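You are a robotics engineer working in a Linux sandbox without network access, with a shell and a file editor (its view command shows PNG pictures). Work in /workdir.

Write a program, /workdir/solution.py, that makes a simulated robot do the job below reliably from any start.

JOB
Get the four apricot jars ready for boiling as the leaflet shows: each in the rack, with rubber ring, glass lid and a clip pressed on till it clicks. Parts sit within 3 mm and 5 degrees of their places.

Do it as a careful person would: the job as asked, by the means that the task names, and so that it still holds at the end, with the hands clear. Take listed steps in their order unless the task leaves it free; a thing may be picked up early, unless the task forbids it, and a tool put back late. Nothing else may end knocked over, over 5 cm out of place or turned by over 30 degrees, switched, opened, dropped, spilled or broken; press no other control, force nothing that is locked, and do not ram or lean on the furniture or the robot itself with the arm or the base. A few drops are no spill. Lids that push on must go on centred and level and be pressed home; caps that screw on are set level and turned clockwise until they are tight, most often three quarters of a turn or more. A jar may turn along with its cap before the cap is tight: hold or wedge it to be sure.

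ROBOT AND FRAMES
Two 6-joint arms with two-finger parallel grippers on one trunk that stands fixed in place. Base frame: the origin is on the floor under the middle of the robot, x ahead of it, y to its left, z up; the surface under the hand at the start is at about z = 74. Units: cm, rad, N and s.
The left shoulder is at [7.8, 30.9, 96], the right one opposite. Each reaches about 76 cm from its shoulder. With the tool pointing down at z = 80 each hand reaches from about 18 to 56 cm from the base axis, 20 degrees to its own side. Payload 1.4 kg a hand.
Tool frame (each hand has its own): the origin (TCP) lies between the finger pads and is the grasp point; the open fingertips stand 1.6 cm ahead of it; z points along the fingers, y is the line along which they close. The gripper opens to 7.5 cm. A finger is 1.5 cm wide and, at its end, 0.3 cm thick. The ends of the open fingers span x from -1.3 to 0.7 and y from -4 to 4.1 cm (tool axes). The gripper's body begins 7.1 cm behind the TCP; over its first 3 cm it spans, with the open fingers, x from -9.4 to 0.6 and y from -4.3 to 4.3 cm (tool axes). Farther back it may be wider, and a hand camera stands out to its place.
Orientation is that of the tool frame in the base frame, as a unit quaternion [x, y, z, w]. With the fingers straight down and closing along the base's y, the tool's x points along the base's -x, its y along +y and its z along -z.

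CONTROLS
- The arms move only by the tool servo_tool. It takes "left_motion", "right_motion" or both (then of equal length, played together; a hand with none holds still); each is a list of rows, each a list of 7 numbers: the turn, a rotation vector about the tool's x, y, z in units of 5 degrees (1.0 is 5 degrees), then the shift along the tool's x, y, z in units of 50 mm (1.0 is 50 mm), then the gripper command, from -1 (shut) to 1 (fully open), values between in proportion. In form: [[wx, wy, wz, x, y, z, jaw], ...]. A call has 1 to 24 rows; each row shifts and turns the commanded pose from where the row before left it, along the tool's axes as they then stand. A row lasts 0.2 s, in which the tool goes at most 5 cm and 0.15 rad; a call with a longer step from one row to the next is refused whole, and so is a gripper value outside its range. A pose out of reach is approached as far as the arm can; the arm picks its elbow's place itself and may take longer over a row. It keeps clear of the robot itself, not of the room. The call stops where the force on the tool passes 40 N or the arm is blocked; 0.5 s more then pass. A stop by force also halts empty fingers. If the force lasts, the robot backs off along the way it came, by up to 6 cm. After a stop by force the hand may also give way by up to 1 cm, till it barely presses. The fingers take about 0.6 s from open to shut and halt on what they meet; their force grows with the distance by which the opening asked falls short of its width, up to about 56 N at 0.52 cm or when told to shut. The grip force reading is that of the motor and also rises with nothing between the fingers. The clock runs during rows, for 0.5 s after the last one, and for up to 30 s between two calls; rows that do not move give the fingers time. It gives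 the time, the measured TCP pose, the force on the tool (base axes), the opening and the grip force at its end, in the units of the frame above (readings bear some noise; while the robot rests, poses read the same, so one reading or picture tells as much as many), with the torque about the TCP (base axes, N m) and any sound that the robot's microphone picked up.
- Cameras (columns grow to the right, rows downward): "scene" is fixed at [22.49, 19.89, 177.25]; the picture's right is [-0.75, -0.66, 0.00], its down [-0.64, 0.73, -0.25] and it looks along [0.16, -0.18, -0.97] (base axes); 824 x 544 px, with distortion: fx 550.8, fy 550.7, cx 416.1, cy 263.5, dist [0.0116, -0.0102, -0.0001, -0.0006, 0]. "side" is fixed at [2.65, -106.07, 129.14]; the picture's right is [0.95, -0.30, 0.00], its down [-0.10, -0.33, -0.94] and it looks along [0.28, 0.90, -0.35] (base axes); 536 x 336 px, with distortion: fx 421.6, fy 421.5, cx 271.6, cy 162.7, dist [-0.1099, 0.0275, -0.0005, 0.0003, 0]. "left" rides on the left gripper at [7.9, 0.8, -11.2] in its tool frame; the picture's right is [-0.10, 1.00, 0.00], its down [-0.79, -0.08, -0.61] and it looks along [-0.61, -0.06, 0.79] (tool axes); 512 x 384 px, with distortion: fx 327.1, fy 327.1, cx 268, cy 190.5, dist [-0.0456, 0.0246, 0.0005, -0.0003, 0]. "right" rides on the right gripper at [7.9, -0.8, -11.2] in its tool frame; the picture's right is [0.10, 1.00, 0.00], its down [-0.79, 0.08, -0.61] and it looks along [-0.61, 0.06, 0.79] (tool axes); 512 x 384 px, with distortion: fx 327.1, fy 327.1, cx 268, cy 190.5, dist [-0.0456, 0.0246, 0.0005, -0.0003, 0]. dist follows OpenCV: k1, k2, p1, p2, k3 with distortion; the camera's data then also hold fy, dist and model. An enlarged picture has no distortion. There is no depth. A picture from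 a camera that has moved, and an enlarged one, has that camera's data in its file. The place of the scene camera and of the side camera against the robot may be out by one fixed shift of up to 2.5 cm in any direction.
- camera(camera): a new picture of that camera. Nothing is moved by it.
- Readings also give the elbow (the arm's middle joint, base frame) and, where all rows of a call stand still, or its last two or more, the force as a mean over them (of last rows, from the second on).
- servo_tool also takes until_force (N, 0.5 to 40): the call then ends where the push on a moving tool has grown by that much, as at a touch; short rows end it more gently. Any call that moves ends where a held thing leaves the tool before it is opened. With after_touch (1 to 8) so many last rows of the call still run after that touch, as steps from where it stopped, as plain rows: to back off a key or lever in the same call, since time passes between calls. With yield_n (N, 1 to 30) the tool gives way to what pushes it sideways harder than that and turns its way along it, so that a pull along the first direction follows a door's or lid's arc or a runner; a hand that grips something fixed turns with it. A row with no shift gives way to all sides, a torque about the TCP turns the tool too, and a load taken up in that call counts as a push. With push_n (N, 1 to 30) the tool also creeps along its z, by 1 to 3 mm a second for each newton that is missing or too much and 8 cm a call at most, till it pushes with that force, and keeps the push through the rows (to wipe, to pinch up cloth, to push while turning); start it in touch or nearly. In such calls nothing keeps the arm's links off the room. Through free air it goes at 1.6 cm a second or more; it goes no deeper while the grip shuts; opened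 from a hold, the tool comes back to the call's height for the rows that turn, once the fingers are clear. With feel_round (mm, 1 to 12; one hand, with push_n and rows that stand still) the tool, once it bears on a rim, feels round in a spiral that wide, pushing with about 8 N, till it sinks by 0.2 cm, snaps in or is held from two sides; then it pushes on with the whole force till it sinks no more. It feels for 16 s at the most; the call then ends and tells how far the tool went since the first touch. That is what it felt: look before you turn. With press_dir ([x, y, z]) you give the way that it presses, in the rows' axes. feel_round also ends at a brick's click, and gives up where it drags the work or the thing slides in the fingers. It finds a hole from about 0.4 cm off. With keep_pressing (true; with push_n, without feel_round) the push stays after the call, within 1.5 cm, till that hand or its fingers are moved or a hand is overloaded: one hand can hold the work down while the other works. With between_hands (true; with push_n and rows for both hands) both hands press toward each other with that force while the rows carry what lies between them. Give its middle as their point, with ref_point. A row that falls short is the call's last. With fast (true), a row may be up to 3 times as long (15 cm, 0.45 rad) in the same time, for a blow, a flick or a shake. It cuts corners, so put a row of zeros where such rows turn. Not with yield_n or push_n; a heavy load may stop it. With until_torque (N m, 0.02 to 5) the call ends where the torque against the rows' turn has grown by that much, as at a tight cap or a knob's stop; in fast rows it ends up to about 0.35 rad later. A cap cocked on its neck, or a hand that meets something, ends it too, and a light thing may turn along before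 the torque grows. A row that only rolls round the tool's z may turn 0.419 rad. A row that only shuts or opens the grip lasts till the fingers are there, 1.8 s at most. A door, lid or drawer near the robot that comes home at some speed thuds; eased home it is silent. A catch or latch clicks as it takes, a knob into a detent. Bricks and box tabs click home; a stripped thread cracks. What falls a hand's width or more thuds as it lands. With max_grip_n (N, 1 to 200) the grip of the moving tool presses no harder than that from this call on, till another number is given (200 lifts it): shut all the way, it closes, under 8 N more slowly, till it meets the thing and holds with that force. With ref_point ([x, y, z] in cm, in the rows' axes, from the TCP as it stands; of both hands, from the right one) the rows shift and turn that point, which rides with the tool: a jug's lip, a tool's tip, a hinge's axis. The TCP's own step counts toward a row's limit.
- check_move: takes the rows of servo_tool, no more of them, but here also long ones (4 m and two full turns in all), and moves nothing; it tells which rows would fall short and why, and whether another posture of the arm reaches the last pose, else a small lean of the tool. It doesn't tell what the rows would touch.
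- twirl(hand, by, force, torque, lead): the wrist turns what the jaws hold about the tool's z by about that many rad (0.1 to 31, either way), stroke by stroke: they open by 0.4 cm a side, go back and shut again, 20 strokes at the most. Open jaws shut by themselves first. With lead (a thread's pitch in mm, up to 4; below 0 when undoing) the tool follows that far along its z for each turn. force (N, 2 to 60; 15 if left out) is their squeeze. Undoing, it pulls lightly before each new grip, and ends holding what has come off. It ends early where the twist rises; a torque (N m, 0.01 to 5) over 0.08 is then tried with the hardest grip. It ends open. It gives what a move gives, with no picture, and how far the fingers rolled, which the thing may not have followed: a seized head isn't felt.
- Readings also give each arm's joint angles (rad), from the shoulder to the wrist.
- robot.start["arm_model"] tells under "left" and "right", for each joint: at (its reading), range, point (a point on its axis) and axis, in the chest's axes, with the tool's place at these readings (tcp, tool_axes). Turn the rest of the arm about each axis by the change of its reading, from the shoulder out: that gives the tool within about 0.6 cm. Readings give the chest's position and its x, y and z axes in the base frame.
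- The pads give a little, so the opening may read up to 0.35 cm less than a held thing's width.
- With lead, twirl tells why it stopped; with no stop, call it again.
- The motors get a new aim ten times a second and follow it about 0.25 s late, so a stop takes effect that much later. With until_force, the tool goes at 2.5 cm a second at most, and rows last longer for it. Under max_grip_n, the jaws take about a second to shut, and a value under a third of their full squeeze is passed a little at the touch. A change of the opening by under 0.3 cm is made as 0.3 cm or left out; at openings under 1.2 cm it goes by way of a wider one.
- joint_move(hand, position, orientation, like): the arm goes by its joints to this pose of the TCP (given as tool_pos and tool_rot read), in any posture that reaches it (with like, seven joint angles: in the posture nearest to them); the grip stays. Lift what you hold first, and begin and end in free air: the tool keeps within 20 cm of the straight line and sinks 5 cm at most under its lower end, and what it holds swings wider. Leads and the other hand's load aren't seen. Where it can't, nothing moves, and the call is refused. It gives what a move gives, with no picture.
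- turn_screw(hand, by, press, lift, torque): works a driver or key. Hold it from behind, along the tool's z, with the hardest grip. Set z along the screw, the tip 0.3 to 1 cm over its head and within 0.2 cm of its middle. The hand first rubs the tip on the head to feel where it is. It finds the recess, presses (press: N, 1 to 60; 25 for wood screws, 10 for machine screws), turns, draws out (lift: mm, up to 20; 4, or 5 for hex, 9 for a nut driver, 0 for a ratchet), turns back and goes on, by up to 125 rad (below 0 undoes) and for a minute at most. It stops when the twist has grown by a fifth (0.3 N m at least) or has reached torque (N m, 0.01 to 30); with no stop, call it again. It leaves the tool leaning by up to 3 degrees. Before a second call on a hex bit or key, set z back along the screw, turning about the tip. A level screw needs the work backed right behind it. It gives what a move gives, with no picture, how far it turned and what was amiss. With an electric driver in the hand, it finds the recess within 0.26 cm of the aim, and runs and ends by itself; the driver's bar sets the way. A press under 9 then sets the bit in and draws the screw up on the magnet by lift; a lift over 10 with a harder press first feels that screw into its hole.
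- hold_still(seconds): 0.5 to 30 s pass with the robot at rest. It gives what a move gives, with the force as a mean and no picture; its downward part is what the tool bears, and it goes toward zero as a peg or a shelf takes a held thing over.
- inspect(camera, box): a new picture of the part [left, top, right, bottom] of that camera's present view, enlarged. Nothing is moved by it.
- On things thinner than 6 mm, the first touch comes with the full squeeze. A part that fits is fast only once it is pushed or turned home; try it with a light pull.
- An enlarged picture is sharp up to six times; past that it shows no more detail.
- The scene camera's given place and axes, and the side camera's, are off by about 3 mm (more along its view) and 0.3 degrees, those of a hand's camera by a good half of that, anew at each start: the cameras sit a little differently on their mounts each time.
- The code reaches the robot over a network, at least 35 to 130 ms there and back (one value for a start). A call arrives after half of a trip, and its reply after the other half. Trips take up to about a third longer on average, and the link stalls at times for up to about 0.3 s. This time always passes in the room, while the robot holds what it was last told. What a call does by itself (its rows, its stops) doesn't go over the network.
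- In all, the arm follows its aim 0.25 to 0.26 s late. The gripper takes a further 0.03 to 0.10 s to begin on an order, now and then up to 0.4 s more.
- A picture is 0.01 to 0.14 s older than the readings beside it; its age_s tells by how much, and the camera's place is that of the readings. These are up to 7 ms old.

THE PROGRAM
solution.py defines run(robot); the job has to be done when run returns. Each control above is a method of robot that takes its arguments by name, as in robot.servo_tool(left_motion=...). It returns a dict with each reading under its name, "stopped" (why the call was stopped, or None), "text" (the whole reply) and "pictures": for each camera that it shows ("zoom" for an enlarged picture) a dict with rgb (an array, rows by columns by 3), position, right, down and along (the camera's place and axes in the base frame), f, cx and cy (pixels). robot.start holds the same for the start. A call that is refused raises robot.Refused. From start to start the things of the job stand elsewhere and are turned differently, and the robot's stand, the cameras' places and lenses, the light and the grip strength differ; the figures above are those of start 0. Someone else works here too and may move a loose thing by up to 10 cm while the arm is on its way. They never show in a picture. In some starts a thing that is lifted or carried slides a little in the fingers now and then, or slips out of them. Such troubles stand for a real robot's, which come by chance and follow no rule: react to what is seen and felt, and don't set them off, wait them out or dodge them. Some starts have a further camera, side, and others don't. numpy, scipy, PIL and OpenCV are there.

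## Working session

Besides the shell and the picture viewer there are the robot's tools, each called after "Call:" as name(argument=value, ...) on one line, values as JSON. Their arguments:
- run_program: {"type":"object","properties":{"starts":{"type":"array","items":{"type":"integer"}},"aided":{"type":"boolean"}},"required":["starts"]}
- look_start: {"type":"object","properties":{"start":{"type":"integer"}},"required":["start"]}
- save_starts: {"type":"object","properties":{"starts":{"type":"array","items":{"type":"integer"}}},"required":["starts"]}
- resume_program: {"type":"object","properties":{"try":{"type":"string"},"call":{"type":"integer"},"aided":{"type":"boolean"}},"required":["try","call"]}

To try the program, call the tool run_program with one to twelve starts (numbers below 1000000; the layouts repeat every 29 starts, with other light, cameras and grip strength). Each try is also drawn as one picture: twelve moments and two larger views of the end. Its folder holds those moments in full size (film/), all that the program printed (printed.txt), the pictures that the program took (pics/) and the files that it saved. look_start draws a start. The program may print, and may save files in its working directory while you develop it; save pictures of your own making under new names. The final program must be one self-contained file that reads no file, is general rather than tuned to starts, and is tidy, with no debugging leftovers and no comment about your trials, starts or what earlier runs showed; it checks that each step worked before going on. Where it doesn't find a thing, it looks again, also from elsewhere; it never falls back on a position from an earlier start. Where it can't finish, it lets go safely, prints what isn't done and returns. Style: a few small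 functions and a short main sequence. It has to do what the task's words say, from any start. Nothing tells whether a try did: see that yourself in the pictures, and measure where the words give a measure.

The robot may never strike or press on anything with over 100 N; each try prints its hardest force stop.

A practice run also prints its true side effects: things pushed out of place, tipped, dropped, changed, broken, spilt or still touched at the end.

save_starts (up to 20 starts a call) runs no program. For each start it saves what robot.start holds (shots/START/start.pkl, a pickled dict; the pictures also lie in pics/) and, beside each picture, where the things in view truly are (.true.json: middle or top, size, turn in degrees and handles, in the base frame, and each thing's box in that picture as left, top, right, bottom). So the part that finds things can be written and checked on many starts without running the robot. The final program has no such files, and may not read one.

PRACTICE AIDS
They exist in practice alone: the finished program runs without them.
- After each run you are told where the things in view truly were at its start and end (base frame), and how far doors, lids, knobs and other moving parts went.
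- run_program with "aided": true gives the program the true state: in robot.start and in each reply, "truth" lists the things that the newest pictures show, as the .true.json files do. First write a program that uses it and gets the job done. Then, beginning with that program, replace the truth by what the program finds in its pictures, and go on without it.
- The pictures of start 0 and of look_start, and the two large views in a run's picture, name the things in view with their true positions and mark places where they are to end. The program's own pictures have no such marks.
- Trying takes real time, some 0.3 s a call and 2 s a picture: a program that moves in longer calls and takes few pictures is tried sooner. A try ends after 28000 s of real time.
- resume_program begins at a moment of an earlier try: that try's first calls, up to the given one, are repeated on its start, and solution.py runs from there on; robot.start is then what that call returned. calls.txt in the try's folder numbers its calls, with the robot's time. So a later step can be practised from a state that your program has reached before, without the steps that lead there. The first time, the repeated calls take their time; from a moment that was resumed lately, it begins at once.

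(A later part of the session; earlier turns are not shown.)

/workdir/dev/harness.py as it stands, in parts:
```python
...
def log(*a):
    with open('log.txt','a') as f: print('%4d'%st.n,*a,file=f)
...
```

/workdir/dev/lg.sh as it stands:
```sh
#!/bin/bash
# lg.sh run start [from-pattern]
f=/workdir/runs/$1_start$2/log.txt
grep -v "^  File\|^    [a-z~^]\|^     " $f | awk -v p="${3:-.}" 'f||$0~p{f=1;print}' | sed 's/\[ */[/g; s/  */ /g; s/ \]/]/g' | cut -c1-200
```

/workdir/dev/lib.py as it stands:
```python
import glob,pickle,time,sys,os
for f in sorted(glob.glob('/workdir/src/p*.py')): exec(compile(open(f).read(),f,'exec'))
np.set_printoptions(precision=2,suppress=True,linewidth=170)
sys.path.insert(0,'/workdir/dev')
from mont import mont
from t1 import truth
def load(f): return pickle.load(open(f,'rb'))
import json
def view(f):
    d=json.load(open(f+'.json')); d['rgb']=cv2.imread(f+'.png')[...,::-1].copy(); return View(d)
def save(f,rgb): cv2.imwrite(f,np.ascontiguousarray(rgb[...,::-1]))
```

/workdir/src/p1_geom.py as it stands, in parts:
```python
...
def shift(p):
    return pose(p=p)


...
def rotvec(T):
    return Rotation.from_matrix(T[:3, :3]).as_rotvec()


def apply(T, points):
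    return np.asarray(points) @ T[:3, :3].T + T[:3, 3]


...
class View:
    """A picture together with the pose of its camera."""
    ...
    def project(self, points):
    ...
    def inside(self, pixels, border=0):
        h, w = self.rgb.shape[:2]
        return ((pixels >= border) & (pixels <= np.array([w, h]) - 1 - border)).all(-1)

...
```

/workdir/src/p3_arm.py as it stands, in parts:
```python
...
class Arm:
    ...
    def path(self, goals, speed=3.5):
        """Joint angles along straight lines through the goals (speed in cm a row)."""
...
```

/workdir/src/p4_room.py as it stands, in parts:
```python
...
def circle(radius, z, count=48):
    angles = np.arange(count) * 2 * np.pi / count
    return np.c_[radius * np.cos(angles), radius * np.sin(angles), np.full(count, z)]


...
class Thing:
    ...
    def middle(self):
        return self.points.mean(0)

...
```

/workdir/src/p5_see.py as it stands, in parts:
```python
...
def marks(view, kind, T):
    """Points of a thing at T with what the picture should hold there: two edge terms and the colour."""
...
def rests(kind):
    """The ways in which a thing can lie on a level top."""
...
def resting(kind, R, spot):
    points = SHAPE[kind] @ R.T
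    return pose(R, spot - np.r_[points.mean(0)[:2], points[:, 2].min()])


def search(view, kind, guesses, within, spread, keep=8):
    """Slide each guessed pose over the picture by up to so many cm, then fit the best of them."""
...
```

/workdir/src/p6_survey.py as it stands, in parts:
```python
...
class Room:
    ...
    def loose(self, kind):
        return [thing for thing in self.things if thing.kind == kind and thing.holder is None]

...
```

View /workdir/tmp/m.png

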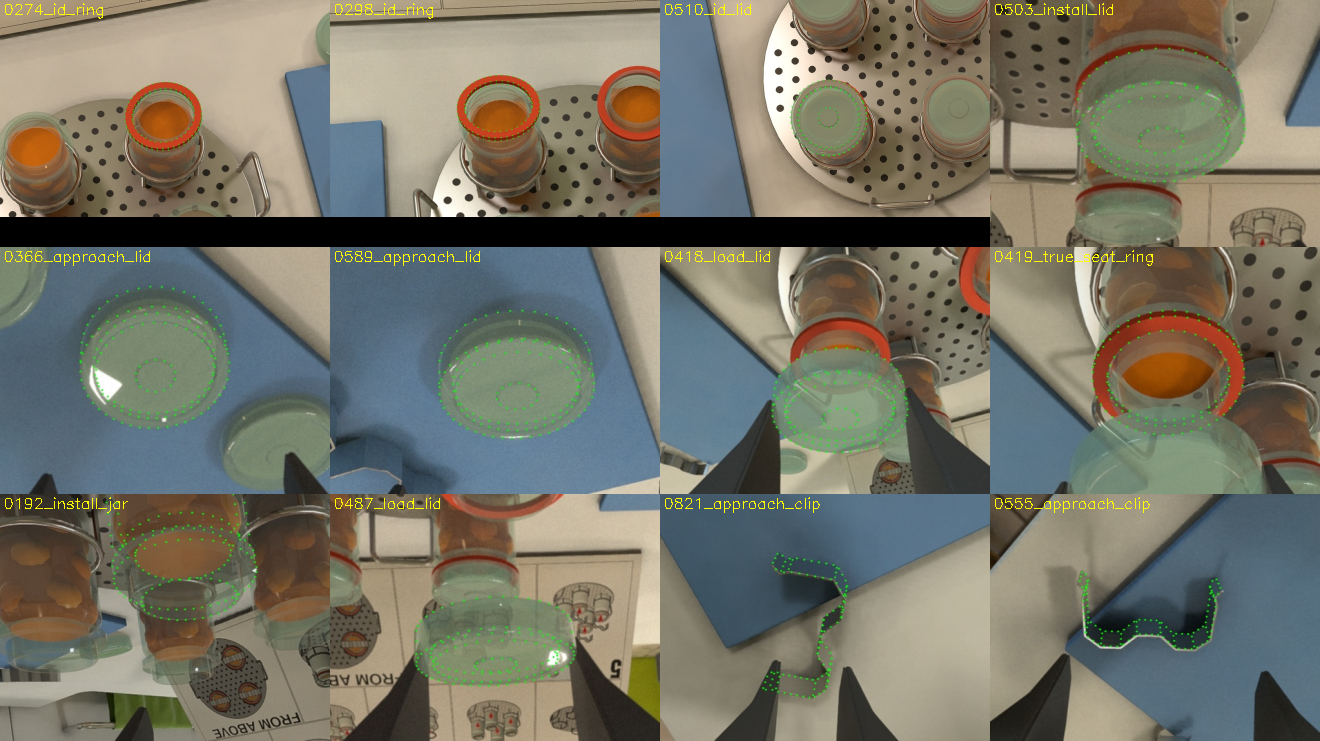

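```bash
cd /workdir && cat > tmp/c.py <<'E'
from harness import *
for d in sorted(glob.glob('runs/039_start*'))+sorted(glob.glob('runs/031_start*')):
    cps=sorted(glob.glob(d+'/cp/*.pkl'),key=lambda f:int(os.path.basename(f)[:-4]))
    r,_=load(cps[0]); print(d[5:],r.scene.white.round(2),r.left.white.round(2),*[k[0]+':'+' '.join('%.0f'%(100*t.colour) for t in r.loose(k)) for k in KINDS[:3]],'|',*[k[0]+':'+' '.join('%.0f'%(100*t.score) for t in r.loose(k)) for k in KINDS[2:]])
for n in ('0418_load_lid','0419_true_seat_ring','0428_install_lid'):
    D=load('runs/039_start6/dump/%s.pkl'%n); v=View(D['pic']); print(n,v.given[:3,3],rotvec(v.given).round(3),D['T'][:3,3],rotvec(D['T']).round(3),D['pic'].get('age_s'),[ (t['name'],t['centre']) for t in D['truth'] if 'lid' in t['name']])
E
dev/py tmp/c.py; sed -n 415,420p runs/039_start6/calls.txt
```

```text
039_start1 [ 0.09  0.02 -0.11] [ 0.1   0.02 -0.12] j:63 46 75 40 r:55 66 69 43 l:58 34 22 18 | l:47 43 44 41 c:52 46 45 49
039_start11 [ 0.1   0.02 -0.12] [ 0.1   0.03 -0.13] j:63 44 35 38 r:60 65 59 66 l:86 77 21 23 | l:52 54 33 38 c:64 49 64 40
039_start13 [ 0.11  0.03 -0.15] [ 0.07  0.04 -0.11] j:55 46 38 50 r:46 48 36 36 l:74 12 13 13 | l:56 45 47 46 c:63 65 67 59
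039_start2 [ 0.09  0.04 -0.13] [ 0.11  0.03 -0.14] j:59 54 35 56 r:35 38 47 51 l:50 56 24 24 | l:50 57 44 47 c:87 61 32 66
039_start4 [ 0.12  0.03 -0.15] [ 0.11  0.03 -0.15] j:61 54 49 32 r:47 44 23 29 l:60 11 13 10 | l:59 45 45 45 c:66 47 48 53
039_start6 [ 0.07  0.05 -0.11] [ 0.07  0.04 -0.11] j:45 39 37 37 r:57 61 61 59 l:61 31 22 19 | l:44 39 37 35 c:37 51 37 51
039_start8 [ 0.1   0.04 -0.14] [ 0.11  0.04 -0.14] j:68 57 48 38 r:51 33 35 46 l:68 64 10 11 | l:54 50 36 37 c:31 64 45 38
039_start9 [ 0.08  0.04 -0.12] [ 0.11  0.03 -0.14] j:47 44 32 33 r:41 44 51 42 l:80 41 31 15 | l:48 41 41 37 c:63 41 44 50
415 566.3 s servo_tool
416 568.0 s servo_tool
417 571.0 s servo_tool
418 571.1 s inspect
419 571.5 s inspect
420 573.4 s servo_toolTraceback (most recent call last):
  File "/workdir/tmp/c.py", line 4, in <module>
    r,_=load(cps[0]); print(d[5:],r.scene.white.round(2),r.left.white.round(2),*[k[0]+':'+' '.join('%.0f'%(100*t.colour) for t in r.loose(k)) for k in KINDS[:3]],'|',*[k[0]+':'+' '.join('%.0f'%(100*t.score) for t in r.loose(k)) for k in KINDS[2:]])
             ~~~^^^
IndexError: list index out of range
```

```bash
cd /workdir && cat > tmp/c.py <<'E'
from harness import *
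for n in ('0418_load_lid','0419_true_seat_ring'):
    D=load('runs/039_start6/dump/%s.pkl'%n); v=View(D['pic']); print(n,v.given[:3,3],rotvec(v.given).round(3),D['T'][:3,3],rotvec(D['T']).round(3),D['pic'].get('age_s'),[ (t['name'],t['centre']) for t in D['truth'] if 'lid' in t['name']], list(D['pic']))
r,_=load('runs/039_start13/cp/294.pkl'); print([(t.kind,t.holder,t.middle.round(1)) for t in r.mirages],r.touched,[(t.kind,t.holder,t.middle.round(1)) for t in r.things if t.kind=='jar'])
import re
fs=sorted(glob.glob('runs/039_start13/pics/*_zoom.png'))
for f in fs:
    v=view(f[:-4])
    if v.T[2,3]>150 and 270<int(os.path.basename(f)[:3])<345:
        v.T=shift(Z*r.scene.lift)@v.given; v.white=r.scene.white
        p=np.array([55.97,0.79,83.15])
        if norm(v.project(p)-np.array(v.rgb.shape[1::-1])/2)<70:
            th=search(v,'ring',[resting('ring',R,p) for R in rests('ring')],2.5,LOOSELY); print(f,th.score,th.colour,th.middle)
            px=v.project(apply(th.T,circle(2.62,0.15,6))).astype(int); print([v.rgb[y,x].tolist() for x,y in px])
E
dev/py tmp/c.py
```

```text
0418_load_lid [30.58 15.36 97.75] [2.   1.01 0.63] [29.05 13.71 97.44] [1.87 1.06 0.67] 0.031 [('glass lid', [50.8, 9.4, 83.3]), ('glass lid', [49.9, 19.5, 83.3]), ('glass lid', [38.8, 9.3, 87.9]), ('glass lid', [61.2, -11.4, 74.6])] ['position', 'right', 'down', 'along', 'f', 'cx', 'cy', 'age_s', 'rgb']
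0419_true_seat_ring [30.58 15.37 97.74] [2.   1.01 0.63] [29.05 13.71 97.44] [1.87 1.06 0.67] 0.029 [('glass lid', [50.8, 9.4, 83.3]), ('glass lid', [49.9, 19.5, 83.3]), ('glass lid', [39.8, 8.6, 88.9]), ('glass lid', [61.2, -11.4, 74.6])] ['position', 'right', 'down', 'along', 'f', 'cx', 'cy', 'age_s', 'rgb']
[] {np.int64(0)} [('jar', np.int64(0), array([56.1,  0.6, 79.5])), ('jar', np.int64(2), array([55.9, 10.6, 79.5])), ('jar', np.int64(1), array([46.1,  0.5, 79.5])), ('jar', np.int64(3), array([45.9, 10.5, 79.5]))]
runs/039_start13/pics/312_zoom.png 0.5170748813634626 0.03224174 [55.93  0.8  83.25]
[[199, 63, 32], [198, 63, 33], [202, 63, 32], [200, 62, 32], [200, 63, 32], [197, 59, 29]]
```

```bash
cd /workdir && cat > tmp/c.py <<'E'
from harness import *
print('motion between load and seat pictures')
for d in sorted(glob.glob('runs/039_start*')):
    fs=sorted(glob.glob(d+'/dump/*.pkl')); out=[]
    for a,b in zip(fs,fs[1:]):
        if '_load_' in a and 'true_seat' in b and int(os.path.basename(b)[:4])-int(os.path.basename(a)[:4])==1:
            A,B=load(a),load(b); k=a.split('_')[-1][:-4]; p=A['found'][:3,3]-A['off']
            f=lambda D: min((np.array(t['centre']) for t in D['truth'] if k in t['name']),key=lambda c:norm(c-p),default=np.zeros(3))
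            if norm(f(A)-p)<4 and norm(f(B)-p)<4: out.append('%s%.1f'%(k[0],norm(f(A)-f(B))))
    print(d[5:],*out)
rows=collections.defaultdict(list)
def chroma(v,pts):
    px=v.project(pts); px=px[v.inside(px,2)].astype(int)
    if len(px)<5: return
    l=np.log(np.float32(cv2.GaussianBlur(v.rgb,(0,0),0.8))[px[:,1],px[:,0]]+8)-v.white
    return np.median(np.c_[l[:,0]-l[:,1],l[:,1]-l[:,2]],0)
for f in sorted(glob.glob('runs/039_start*/dump/*.pkl')):
    tag=os.path.basename(f)[5:-4]; k=tag.split('_')[-1]
    if k=='clip': continue
    D=load(f); v=View(D['pic'],D['T'],D['white']); p,t=marks(v,k,D['found']); c=chroma(v,apply(D['found'],p[t[:,2]>0]))
    if c is not None: rows[tag].append(c)
for tag,c in sorted(rows.items(),key=lambda x:x[0][::-1]):
    c=np.array(c); k=tag.split('_')[-1]
    print(tag,len(c),'r-g',np.percentile(c[:,0],[3,50,97]),'g-b',np.percentile(c[:,1],[3,50,97]),*(('ratio',np.percentile(c[:,1]/c[:,0],[3,50,97])) if k!='lid' else ('g-m',np.percentile((c[:,1]-c[:,0])/2,[3,50,97]))))
E
dev/py tmp/c.py
```

```text
motion between load and seat pictures
039_start1 r0.1 r0.1 r0.1 r0.0 l0.0 l0.0 l0.0 l0.1 c0.0 c0.0 c0.0
039_start11
039_start13 r0.0 r0.1 r0.0 r0.0
039_start2 r0.0 r0.1 r0.0 r0.1 l0.0 l0.0 l0.0 l0.0 c0.0 c0.0 c0.0
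039_start4 r0.0 r0.0 r0.0 r0.0 l0.0 l0.0 l0.0 l0.0
039_start6 r0.0 r0.0 r0.0 r0.0 l0.0 l0.0 l1.6 l0.0 c0.0 c0.0 c0.0 c0.0
039_start8 r0.0 r0.1 r0.0 r0.1 l0.0 l0.0
039_start9 r0.0 r0.0 r0.1 r0.1 r0.1
load_lid 18 r-g [-0.2  -0.17 -0.16] g-b [0.02 0.05 0.1 ] g-m [0.1  0.11 0.14]
approach_lid 22 r-g [-0.2  -0.18 -0.16] g-b [-0.05 -0.01  0.08] g-m [0.07 0.09 0.13]
install_lid 18 r-g [-0.17 -0.13 -0.11] g-b [0.02 0.04 0.09] g-m [0.07 0.09 0.13]
true_seat_lid 13 r-g [-0.17 -0.15 -0.12] g-b [0.03 0.05 0.12] g-m [0.08 0.1  0.13]
load_ring 30 r-g [0.86 0.92 0.95] g-b [0.22 0.28 0.33] ratio [0.25 0.3  0.35]
approach_ring 40 r-g [0.89 0.95 1.01] g-b [0.27 0.32 0.45] ratio [0.3  0.34 0.45]
install_ring 28 r-g [0.88 0.95 0.98] g-b [0.26 0.34 0.39] ratio [0.3  0.36 0.4 ]
open_gap_ring 38 r-g [0.9  0.94 1.  ] g-b [0.24 0.31 0.45] ratio [0.27 0.33 0.45]
true_seat_ring 18 r-g [0.55 0.94 0.96] g-b [0.15 0.32 0.35] ratio [0.27 0.34 0.37]
load_jar 53 r-g [0.18 0.22 0.27] g-b [0.11 0.15 0.2 ] ratio [0.57 0.69 0.81]
approach_jar 36 r-g [0.03 0.26 0.3 ] g-b [0.04 0.18 0.23] ratio [0.53 0.72 1.11]
install_jar 31 r-g [0.19 0.25 0.32] g-b [0.12 0.19 0.34] ratio [0.64 0.77 1.05]
true_seat_jar 29 r-g [0.22 0.27 0.36] g-b [0.14 0.22 0.29] ratio [0.55 0.77 0.96]
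```

```bash
cd /workdir && for s in 1 2 6; do echo == $s; dev/lg.sh 039 $s "PLAN clip" | grep -E "PLAN|approach|grounded|hold right|load clip.* w0\.[0-9]* .*tilt [89][0-9]|load clip.* w0\.[0-9]* .*tilt 10|missed" | sed 's/PLAN clip . //; s/ t [0-9]* cpu.*//; s/see approach clip/ap/; s/0\././g' | cut -c1-120 | awk '/^ *[0-9]+ (right|left)/{printf "\n"} {printf "%s |",$0}' | sed 's/| [0-9]* /|/g'; echo; dev/lg.sh 039 $s | grep -E "cal right|fingers right" | cut -c1-110 | tail -4; done
```

```text
== 1

 449 right [47. -8.1 75.5] tilt 90 yaw -253 lean 16 r4.5 |ap s.55 d [-.21 .3 -.41] r2 tilt 9.2  |grounded [.08 -.25 .31] |hold right .76 miss [.11 .06 -.05] |load clip #0 s.48 (.48) w.76 d [-.18 -.36 -.02] r [-. . -.] tilt 91.5 |
 513 right [62.9 -11. 74.7] tilt 92 yaw -13 lean 34 r4.0 |ap s.12 d [-1.28 -.84 -.58] r75 tilt 123.8 NONE |
 529 right [65.2 -18.1 74.7] tilt 90 yaw -29 lean 41 r3.9 |ap s.61 d [-.34 -.29 -.11] r2 tilt 91.3 err [-.53 -.3 -.17] T 90  |grounded [-.02 .01 .02] |hold right .76 miss [.09 .04 -.11] |load clip #0 s.40 (.40) w.76 d [-.21 -.11 -.14] r [-4. -1. -3.] tilt 9.1 err [-.16 -.1 .45] T 91 |
 587 right [4.8 -16.6 74.5] tilt 98 yaw 20 lean 8 r8.5 to [48.7 -9.8 75.6] yaw -225 lean 9 |ap s.42 d [-.39 .36 .23] r3 tilt 97.0 err [-.46 .04 -.45] T 98  |grounded [-.12 -.11 .35] |hold right .76 miss [-.07 -.01 -.29] |load clip #0 s.33 (.33) w.76 d [-.29 .35 -.12] r [-1. -. -1.] tilt 88.7 err [-.01 .18 .17] T 88 |
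 610 right [48.5 -1. 75.6] tilt 90 yaw -45 lean 14 r4.7 |ap s.55 d [-.19 -.45 -.1] r1 tilt 9.1 err [-.2 -.18 -.09] T 90  |grounded [. . .] |hold right .76 miss [.06 .06 -.24] |load clip #1 s.58 (.46) w.76 d [.24 -.36 -.05] r [1. . -.] tilt 88.9 err [-.26 -.03 .11] T 88 |
 677 right [38.2 -9.8 75.4] tilt 90 yaw 71 lean 4 r7.8 to [37.8 -9.7 75.6] yaw -58 lean 3 |ap s.51 d [-.04 .3 -.41] r2 tilt 89.1 err [-.11 .25 -.66] T 90  |grounded [-.06 -.25 .51] |hold right 6.53 miss [-. -.03 -.43] |
 704 right [38. -1. 75.6] tilt 90 yaw 52 lean 14 r4.8 |ap s.56 d [.27 .12 -.2] r1 tilt 89.9 err [-. .15 -.2] T 90  |grounded [-.02 -.03 .05] |hold right .79 miss [.06 -.01 -.06] |load clip #0 s.51 (.51) w.79 d [-.12 -.36 -.03] r [. -. .] tilt 91.9 err [-.03 .27 -.06] T 91 |
 52 cal right [19. 11. 94.] [-0.14 -0.07 -0.76] [0.39 0.06 -0.44] fit [1.9 1.4 5.5 5.1]
 54 cal right [38. 9. 88.] [-0.03 -0.05 -0.01] [-0.06 0.2 -0.34] fit [2.6 0.9 5.7 5.3 2.7]
 56 cal right [48. 5. 88.] [-0.02 -0.1 0.04] [-0.14 0.44 0.17] fit [2.7 1.2 5.8 5.6 3. 3.]
 58 cal right [22. 4. 95.] [-0.11 0.1 -0.31] [-0.14 0.03 -0.32] fit [3.5 2.5 6.1 5.2 3. 3.3 3.4]
== 2

 613 right [37.1 -21.1 76.5] tilt 1 yaw 3 lean 32 r9.4 to [48.9 4.3 84.] yaw 1 lean 32 |ap s.63 d [-.01 .06 .38] r3 tilt 1.7 err [.07 -.06 -.09] T 0  |grounded [. . .] |hold right 6.59 miss [-.07 .02 -.08] |
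 656 right [37.5 -21.4 76.6] tilt 2 yaw 3 lean 26 r9.9 to [48.9 4.3 84.] yaw 1 lean 26 |ap s.64 d [.01 .06 .17] r3 tilt 1.7 err [.15 -.11 -.25] T 0  |grounded [. . .] |hold right 6.59 miss [.04 .03 -.23] |
 695 right [42.2 -21.4 75.4] tilt 89 yaw -85 lean 12 r4.4 |ap s.51 d [-.39 -.31 -.37] r3 tilt 9.9  |grounded [-.05 .25 .39] |hold right .77 miss [.02 -.03 .12] |load clip #0 s.44 (.44) w.77 d [-.04 -.35 .02] r [. 1. -.] tilt 88.3 |
 759 right [48.8 -26.5 74.7] tilt 79 yaw -17 lean 18 r4.6 |ap s.68 d [-.29 .07 .22] r2 tilt 8.4 err [-.07 -.19 -.47] T 79  |grounded [-.17 .01 .23] |hold right .78 miss [-.12 -.08 -.01] |
 816 right [31.7 -27.6 74.5] tilt 96 yaw -120 lean 18 r2.7 |ap s.45 d [-.79 .16 .64] r3 tilt 98.2 err [-.67 -.02 -.29] T 97  |grounded [.01 .01 .02] |TROUBLE/PRINT the fingers missed a clip |
 834 right [31.6 -27.7 74.8] tilt 167 yaw -34 lean 34 r7.6 to [32. -2.2 75.8] yaw 90 lean 42 |ap s.55 d [-.57 .2 -.14] r4 tilt 169.7 err [-.38 .03 -.84] T 168  |grounded [-.06 -.11 .63] |TROUBLE/PRINT the fingers missed a clip |
 53 cal right [18. -6. 94.] [-0.38 -0.07 -0.42] [-0.02 0.6 -0.5] fit [2.6 2.4 1.9 2.]
 55 cal right [14. 9. 95.] [0.01 -0.11 -0.7] [0.77 0.23 -0.02] fit [1.5 3.3 5.4 3.2 8.2]
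 57 cal right [37. 9. 88.] [0.21 -0.11 -0.17] [0.12 0.13 0.05] fit [1.8 3.4 6.3 3.2 7.9 2.1]
 59 cal right [44. -21. 88.] [0.31 0.02 0.43] [0.24 -0.02 -0.19] fit [1.5 3.2 5. 3.4 9.2 2.8 5.6]
== 6

 476 right [35.5 -13.7 75.5] tilt 90 yaw 39 lean 16 r4.9 |ap s.43 d [-.06 .01 -.34] r3 tilt 89.1 err [-.05 .03 -.5] T 90  |grounded [-.25 -.22 .38] |hold right .76 miss [.08 . .05] |load clip #0 s.45 (.45) w.76 d [-.16 -.35 .22] r [1. 1. .] tilt 9.5 err [-.1 .06 -.12] T 90 |
 552 right [26.1 -16.1 75.4] tilt 90 yaw -46 lean 3 r8.0 to [39.5 -15.7 75.6] yaw -267 lean 3 |ap s.54 d [-.37 -.29 -.67] r1 tilt 89.5 err [-.36 -.24 -.85] T 90  |grounded [-.29 .25 .74] |TROUBLE/PRINT the fingers missed a clip |
 577 left [28.7 -14.7 76.8] tilt 4 yaw 3 lean 16 r8.6 to [5.5 9. 84.] yaw 6 lean 14 |ap s.74 d [1.13 .66 -1.56] r180 tilt 178.3  |grounded [. . .] |
 581 right [29.8 -14.1 75.8] tilt 178 yaw 2 lean 18 r9.0 to [38.2 -14.4 75.8] yaw 30 lean 48 |ap s.65 d [-1.06 .07 -.52] r2 tilt 178.9  |grounded [-.06 -.02 .42] |hold right 6.52 miss [-.08 .03 .13] |
 603 right [38. -14.5 75.6] tilt 90 yaw -60 lean 14 r4.9 |ap s.47 d [-1.21 -1.08 -.68] r1 tilt 9.8 err [-.39 -.4 -.66] T 90  |grounded [-.16 .29 .5] |hold right .76 miss [.05 .01 .] |load clip #0 s.41 (.41) w.76 d [-.13 -.36 .27] r [1. . .] tilt 9.1 err [-.15 -.21 -.16] T 89 |
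 667 right [36.6 -22.5 75.] tilt 113 yaw 74 lean 26 r8.5 to [37.9 -15.7 75.6] yaw -66 lean 3 |ap s.43 d [-.22 .24 -.54] r3 tilt 109.8 err [-.15 .31 -.8] T 113  |grounded [-.14 -.66 .75] |hold right 6.56 miss [-.05 -.06 .01] |
 691 right [38. -16. 75.6] tilt 90 yaw 44 lean 14 r4.8 |ap s.46 d [.68 .38 -.42] r3 tilt 89.5 err [.15 .11 -.43] T 90  |grounded [-.16 -.15 .25] |hold right .77 miss [.01 -.02 -.13] |load clip #0 s.48 (.48) w.76 d [.06 -.36 .13] r [1. 1. .] tilt 91.0 err [.04 .07 -.1] T 90 |
 751 right [52. -23. 74.9] tilt 106 yaw -263 lean 19 r8.5 to [37.9 -15.7 75.6] yaw -66 lean 3 |ap s.38 d [-.3 .23 -.58] r3 tilt 102.9  |grounded [.1 -.53 .76] |hold right 6.54 miss [-.01 -.03 -.08] |
 774 right [38. -16. 75.6] tilt 90 yaw 24 lean 14 r5.2 |ap s.47 d [.54 .28 -.4] r1 tilt 89.9  |grounded [-.16 -.08 .21] |hold right .76 miss [.15 .05 .03] |load clip #0 s.45 (.45) w.76 d [.08 -.35 .03] r [1. 1. .] tilt 91.0 |
 831 right [42.3 -6.3 76.] tilt 130 yaw -33 lean 20 r6.0 to [38. -15.7 75.6] yaw -266 lean 20 |ap s.47 d [-1.12 .34 1.42] r128 tilt 3.9 err [-.61 -.06 -.06] T 0  |grounded [. . .] |
 837 left [41.4 -6.1 76.9] tilt 4 yaw -29 lean 30 r9.8 to [39.5 17.9 84.] yaw 6 lean 32 |ap s.61 d [1.13 -.14 .1] r5 tilt 1.7 err [.55 -.27 .04] T 0  |grounded [. . .] |
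 53 cal right [49. 0. 88.] [0.05 -0.02 0.11] [0.16 -0.03 0.24] fit [0.9 2. 1. 1.7]
 55 cal right [45. -17. 88.] [0.05 0.06 0.02] [0.01 -0.26 0.18] fit [1.1 2.4 1.2 1.9 2.]
 57 cal right [23. 13. 95.] [0.01 -0. -0.43] [0.31 0.22 0.08] fit [0.9 2.2 1.9 3.5 1.9 4.9]
 59 cal right [35. 4. 88.] [0. -0.11 -0.03] [0.08 0.13 -0.15] fit [1.3 2.1 1.9 3.8 2. 4.8 1.5]
```

```bash
cd /workdir; wc -l src/*.py; cat src/p1_geom.py src/p2_rack.py
```

```text
  125 src/p1_geom.py
  109 src/p2_rack.py
  242 src/p3_arm.py
   89 src/p4_room.py
  170 src/p5_see.py
  220 src/p6_survey.py
  258 src/p7_plan.py
  376 src/p8_skills.py
   37 src/p9_main.py
 1626 total
import collections
import contextlib
import itertools

import cv2
import numpy as np
from numpy.linalg import inv, norm
from scipy.optimize import least_squares
from scipy.spatial import cKDTree
from scipy.spatial.transform import Rotation

X, Y, Z = np.eye(3)
DEG = np.pi / 180
TABLE = 74.0
MAT = TABLE + 0.8
PLATE = TABLE + 0.9


class Trouble(Exception):
    """A step did not work out; the caller looks again and retries."""


# ---------------------------------------------------------------- geometry

def pose(R=np.eye(3), p=(0, 0, 0)):
    T = np.eye(4)
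    T[:3, :3], T[:3, 3] = R, p
    return T


def shift(p):
    return pose(p=p)


def rot(vector):
    return cv2.Rodrigues(np.array(vector, float))[0]


def turn(vector):
    return pose(rot(vector))


def rotvec(T):
    return Rotation.from_matrix(T[:3, :3]).as_rotvec()


def apply(T, points):
    return np.asarray(points) @ T[:3, :3].T + T[:3, 3]


def unit(v):
    return v / (norm(v, axis=-1, keepdims=True) + 1e-12)


def wrap(angle, period=2 * np.pi):
    return (angle + period / 2) % period - period / 2


def heading(v):
    return np.arctan2(v[1], v[0])


def between(A, B, t):
    R = A[:3, :3] @ rot(t * rotvec(A[:3, :3].T @ B[:3, :3]))
    return pose(R, (1 - t) * A[:3, 3] + t * B[:3, 3])


def aim(yaw, lean, p=(0, 0, 0)):
    """Tool pose with the fingers down, leant forward (camera lower) towards the heading yaw."""
    return pose(rot(Z * yaw) @ rot(Y * (np.pi - lean)), p)


# ---------------------------------------------------------------- pictures

class View:
    """A picture together with the pose of its camera."""

    def __init__(self, picture, T=None, white=(0, 0, 0)):
        self.picture, self.rgb, self.white, self.cache = picture, picture["rgb"], white, {}
        self.f = picture["f"]
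        self.K = np.array([[self.f, 0, picture["cx"]], [0, picture.get("fy", self.f), picture["cy"]], [0, 0, 1]])
        self.dist = np.array(picture.get("dist", np.zeros(5)), float)
        self.given = pose(np.array([picture[k] for k in ("right", "down", "along")]).T, picture["position"])
        self.T = self.given if T is None else T

    def project(self, points):
        c = (np.asarray(points) - self.T[:3, 3]) @ self.T[:3, :3]
        depth = np.maximum(c[..., 2], 0.5)
        u, v = c[..., 0] / depth, c[..., 1] / depth
        if self.dist.any():
            k1, k2, p1, p2 = self.dist[:4]
            r2 = np.minimum(u * u + v * v, 2.0)
            k = 1 + r2 * (k1 + k2 * r2)
            u, v = u * k + 2 * p1 * u * v + p2 * (r2 + 2 * u * u), v * k + p1 * (r2 + 2 * v * v) + 2 * p2 * u * v
        return np.stack([u * self.K[0, 0] + self.K[0, 2], v * self.K[1, 1] + self.K[1, 2]], -1)

    def rays(self, pixels):
        flat = cv2.undistortPoints(np.reshape(pixels, (-1, 1, 2)).astype(float), self.K, self.dist)[:, 0]
        return np.c_[flat, np.ones(len(flat))] @ self.T[:3, :3].T

    def at_height(self, pixels, z):
        d = self.rays(pixels)
        return self.T[:3, 3] + d * ((z - self.T[2, 3]) / d[:, 2])[:, None]

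    def inside(self, pixels, border=0):
        h, w = self.rgb.shape[:2]
        return ((pixels >= border) & (pixels <= np.array([w, h]) - 1 - border)).all(-1)

    def scale(self, point):
        """Pixels per cm at a point."""
        return self.f / max((point - self.T[:3, 3]) @ self.T[:3, 2], 1.0)

    def box(self, points):
        h, w = self.rgb.shape[:2]
        pixels = self.project(points)
        low = np.clip(pixels.min(0), 0, [w - 24, h - 24])
        high = np.clip(pixels.max(0), low + 24, [w, h])
        return [int(v) for v in (*low, *high)]

    def plan(self, frame, half, density):
        """The picture redrawn on the xy plane of a frame: column along x, row along y."""
        x, y = [(np.arange(int(2 * h * density)) / density - h) for h in np.broadcast_to(half, 2)]
        grid = np.stack(np.broadcast_arrays(x[None], y[:, None], 0.0), -1)
        pixels = self.project(apply(frame, grid)).astype(np.float32)
        return cv2.remap(self.rgb, pixels[..., 0], pixels[..., 1], cv2.INTER_LINEAR)


# ---------------------------------------------------------------- the rack's holes

PITCH = np.array([1.6, 1.4])
PATTERN_RADIUS = 10.3
HOLES = np.array([(i + j % 2 / 2, j) for i in range(-8, 9) for j in range(-8, 9)]) * PITCH
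HOLES = HOLES[norm(HOLES, axis=1) < PATTERN_RADIUS]
DISC = np.c_[HOLES, np.zeros(len(HOLES))]
HOLDERS = np.array([(x, y, 0.0) for x in (-5.0, 5.0) for y in (-5.0, 5.0)])


def dark_dots(view, frame, half, density=20, roundness=0.95):
    """Centres (frame's xy) of the dark spots that are as large as the rack's holes."""
    grey = cv2.GaussianBlur(cv2.cvtColor(view.plan(frame, half, density), cv2.COLOR_RGB2GRAY), (0, 0), 0.04 * density)
    size = int(1.0 * density) | 1
    ground = cv2.morphologyEx(grey, cv2.MORPH_CLOSE, cv2.getStructuringElement(cv2.MORPH_ELLIPSE, (size, size)))
    dots = []
    for outline in cv2.findContours(np.uint8(grey < 0.7 * ground), cv2.RETR_LIST, cv2.CHAIN_APPROX_NONE)[0]:
        m = cv2.moments(outline)
        if 0.1 < m["m00"] / density ** 2 < 0.6:
            small, large = np.linalg.eigvalsh([[m["mu20"], m["mu11"]], [m["mu11"], m["mu02"]]])
            if small > 0.45 * large and m["m00"] ** 2 > roundness * 4 * np.pi * np.sqrt(small * large):
                dots.append((m["m10"] / m["m00"], m["m01"] / m["m00"]))
    return np.reshape(dots, (-1, 2)) / density - half


def nearest_knot(points):
    row = np.round(points[:, 1] / PITCH[1])
    column = np.round(points[:, 0] / PITCH[0] - row % 2 / 2) + row % 2 / 2
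    return np.c_[column, row] * PITCH


def grow_lattice(dots, seed):
    """Knots of the hole pattern, counted from the seed, for the dots that belong to it."""
    flat = dots - dots[seed]
    distance = norm(flat, axis=1)
    for reach in (2.0, 3.6, 5.5, 8, 12, 25):
        knots = nearest_knot(flat)
        good = (distance < reach) & (norm(knots - flat, axis=1) < (0.4 if reach < 3 else 0.25))
        if good.sum() < 3:
            break
        terms = np.c_[dots, np.ones(len(dots))]
        if good.sum() >= 20:
            terms = np.c_[terms, dots ** 2, dots.prod(1)]
        flat = terms @ np.linalg.lstsq(terms[good], knots[good], rcond=None)[0]
    knots = nearest_knot(flat)
    return knots, (norm(knots - flat, axis=1) < 0.12) & good


def match_holes(view, rack, trust):
    """Holes (rack frame) and their pixels. The less the trust in the view's pose, the more the pattern's rim counts."""
    dots = dark_dots(view, rack, 14.0)
    if len(dots) < 8:
        return None
    gaps = cKDTree(dots).query(dots, 5)[0][:, 1:]
    seeds = np.argsort(np.abs(gaps - 1.6).sum(1))[:4]
    knots, good, seed = max(((*grow_lattice(dots, s), s) for s in seeds), key=lambda grown: grown[1].sum())
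    if good.sum() < 8:
        return None
    knots, dots = knots[good], dots[good]
    offset = np.median(dots - knots, axis=0)
    knots = knots + max(HOLES, key=lambda o: (norm(knots + o, axis=1) < PATTERN_RADIUS).sum() - trust * norm(o - offset))
    keep = norm(knots, axis=1) < PATTERN_RADIUS
    lifted = np.zeros((keep.sum(), 1))
    return np.c_[knots[keep], lifted], view.project(apply(rack, np.c_[dots[keep], lifted]))


def camera_from_holes(view, rack, holes, pixels):
    """The camera pose that explains the pixels, and the weight (6 x 6) of a turn and shift in its own axes."""
    points = apply(rack, holes)

    def errors(x):
        return (View(view.picture, view.T @ pose(rot(x[:3]), x[3:])).project(points) - pixels).ravel()

    fit = least_squares(errors, np.zeros(6), loss="soft_l1", f_scale=0.3)
    return view.T @ pose(rot(fit.x[:3]), fit.x[3:]), fit.jac.T @ fit.jac / max(0.25, fit.fun.std()) ** 2


def rough_rack(view):
    """Middle of the densest patch of holes in a whole picture."""
    frame, half = shift((45, 10, PLATE)), np.array([36.0, 50.0])
    dots = dark_dots(view, frame, half, density=12, roundness=0.9)
    if len(dots) < 30:
        return None
    tree = cKDTree(dots)
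    dots = dots[(np.abs(tree.query(dots, 4)[0][:, 1:] - 1.6) < 0.25).all(1)]
    if len(dots) < 15:
        return None
    crowd = max(cKDTree(dots).query_ball_point(dots, 11), key=len)
    return apply(frame, np.r_[(dots[crowd].min(0) + dots[crowd].max(0)) / 2, 0])


def fit_rack(view, middle):
    """Rack pose (x from handle to handle) as seen from a camera of known attitude; its height is left free."""
    dots = dark_dots(view, shift(middle), 14.0)
    if len(dots) < 20:
        return None
    pairs = cKDTree(dots).query_pairs(1.9, output_type="ndarray")
    steps = dots[pairs[:, 0]] - dots[pairs[:, 1]]
    yaw = np.angle(np.exp(6j * heading(steps.T)).sum()) / 6
    fits = []
    for start in yaw + np.arange(3) * 60 * DEG:
        match = match_holes(view, pose(rot(Z * start), middle), trust=0.05)
        if match is not None and len(match[0]) >= 20:
            fit = least_squares(lambda x: (view.project(apply(pose(rot(Z * x[3]), x[:3]), match[0])) - match[1]).ravel(),
                                np.r_[middle, start], loss="soft_l1", f_scale=0.5)
            fits.append((fit.cost / len(match[0]), pose(rot(Z * fit.x[3]), fit.x[:3])))
    return min(fits, key=lambda f: f[0])[1] if fits else None
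```

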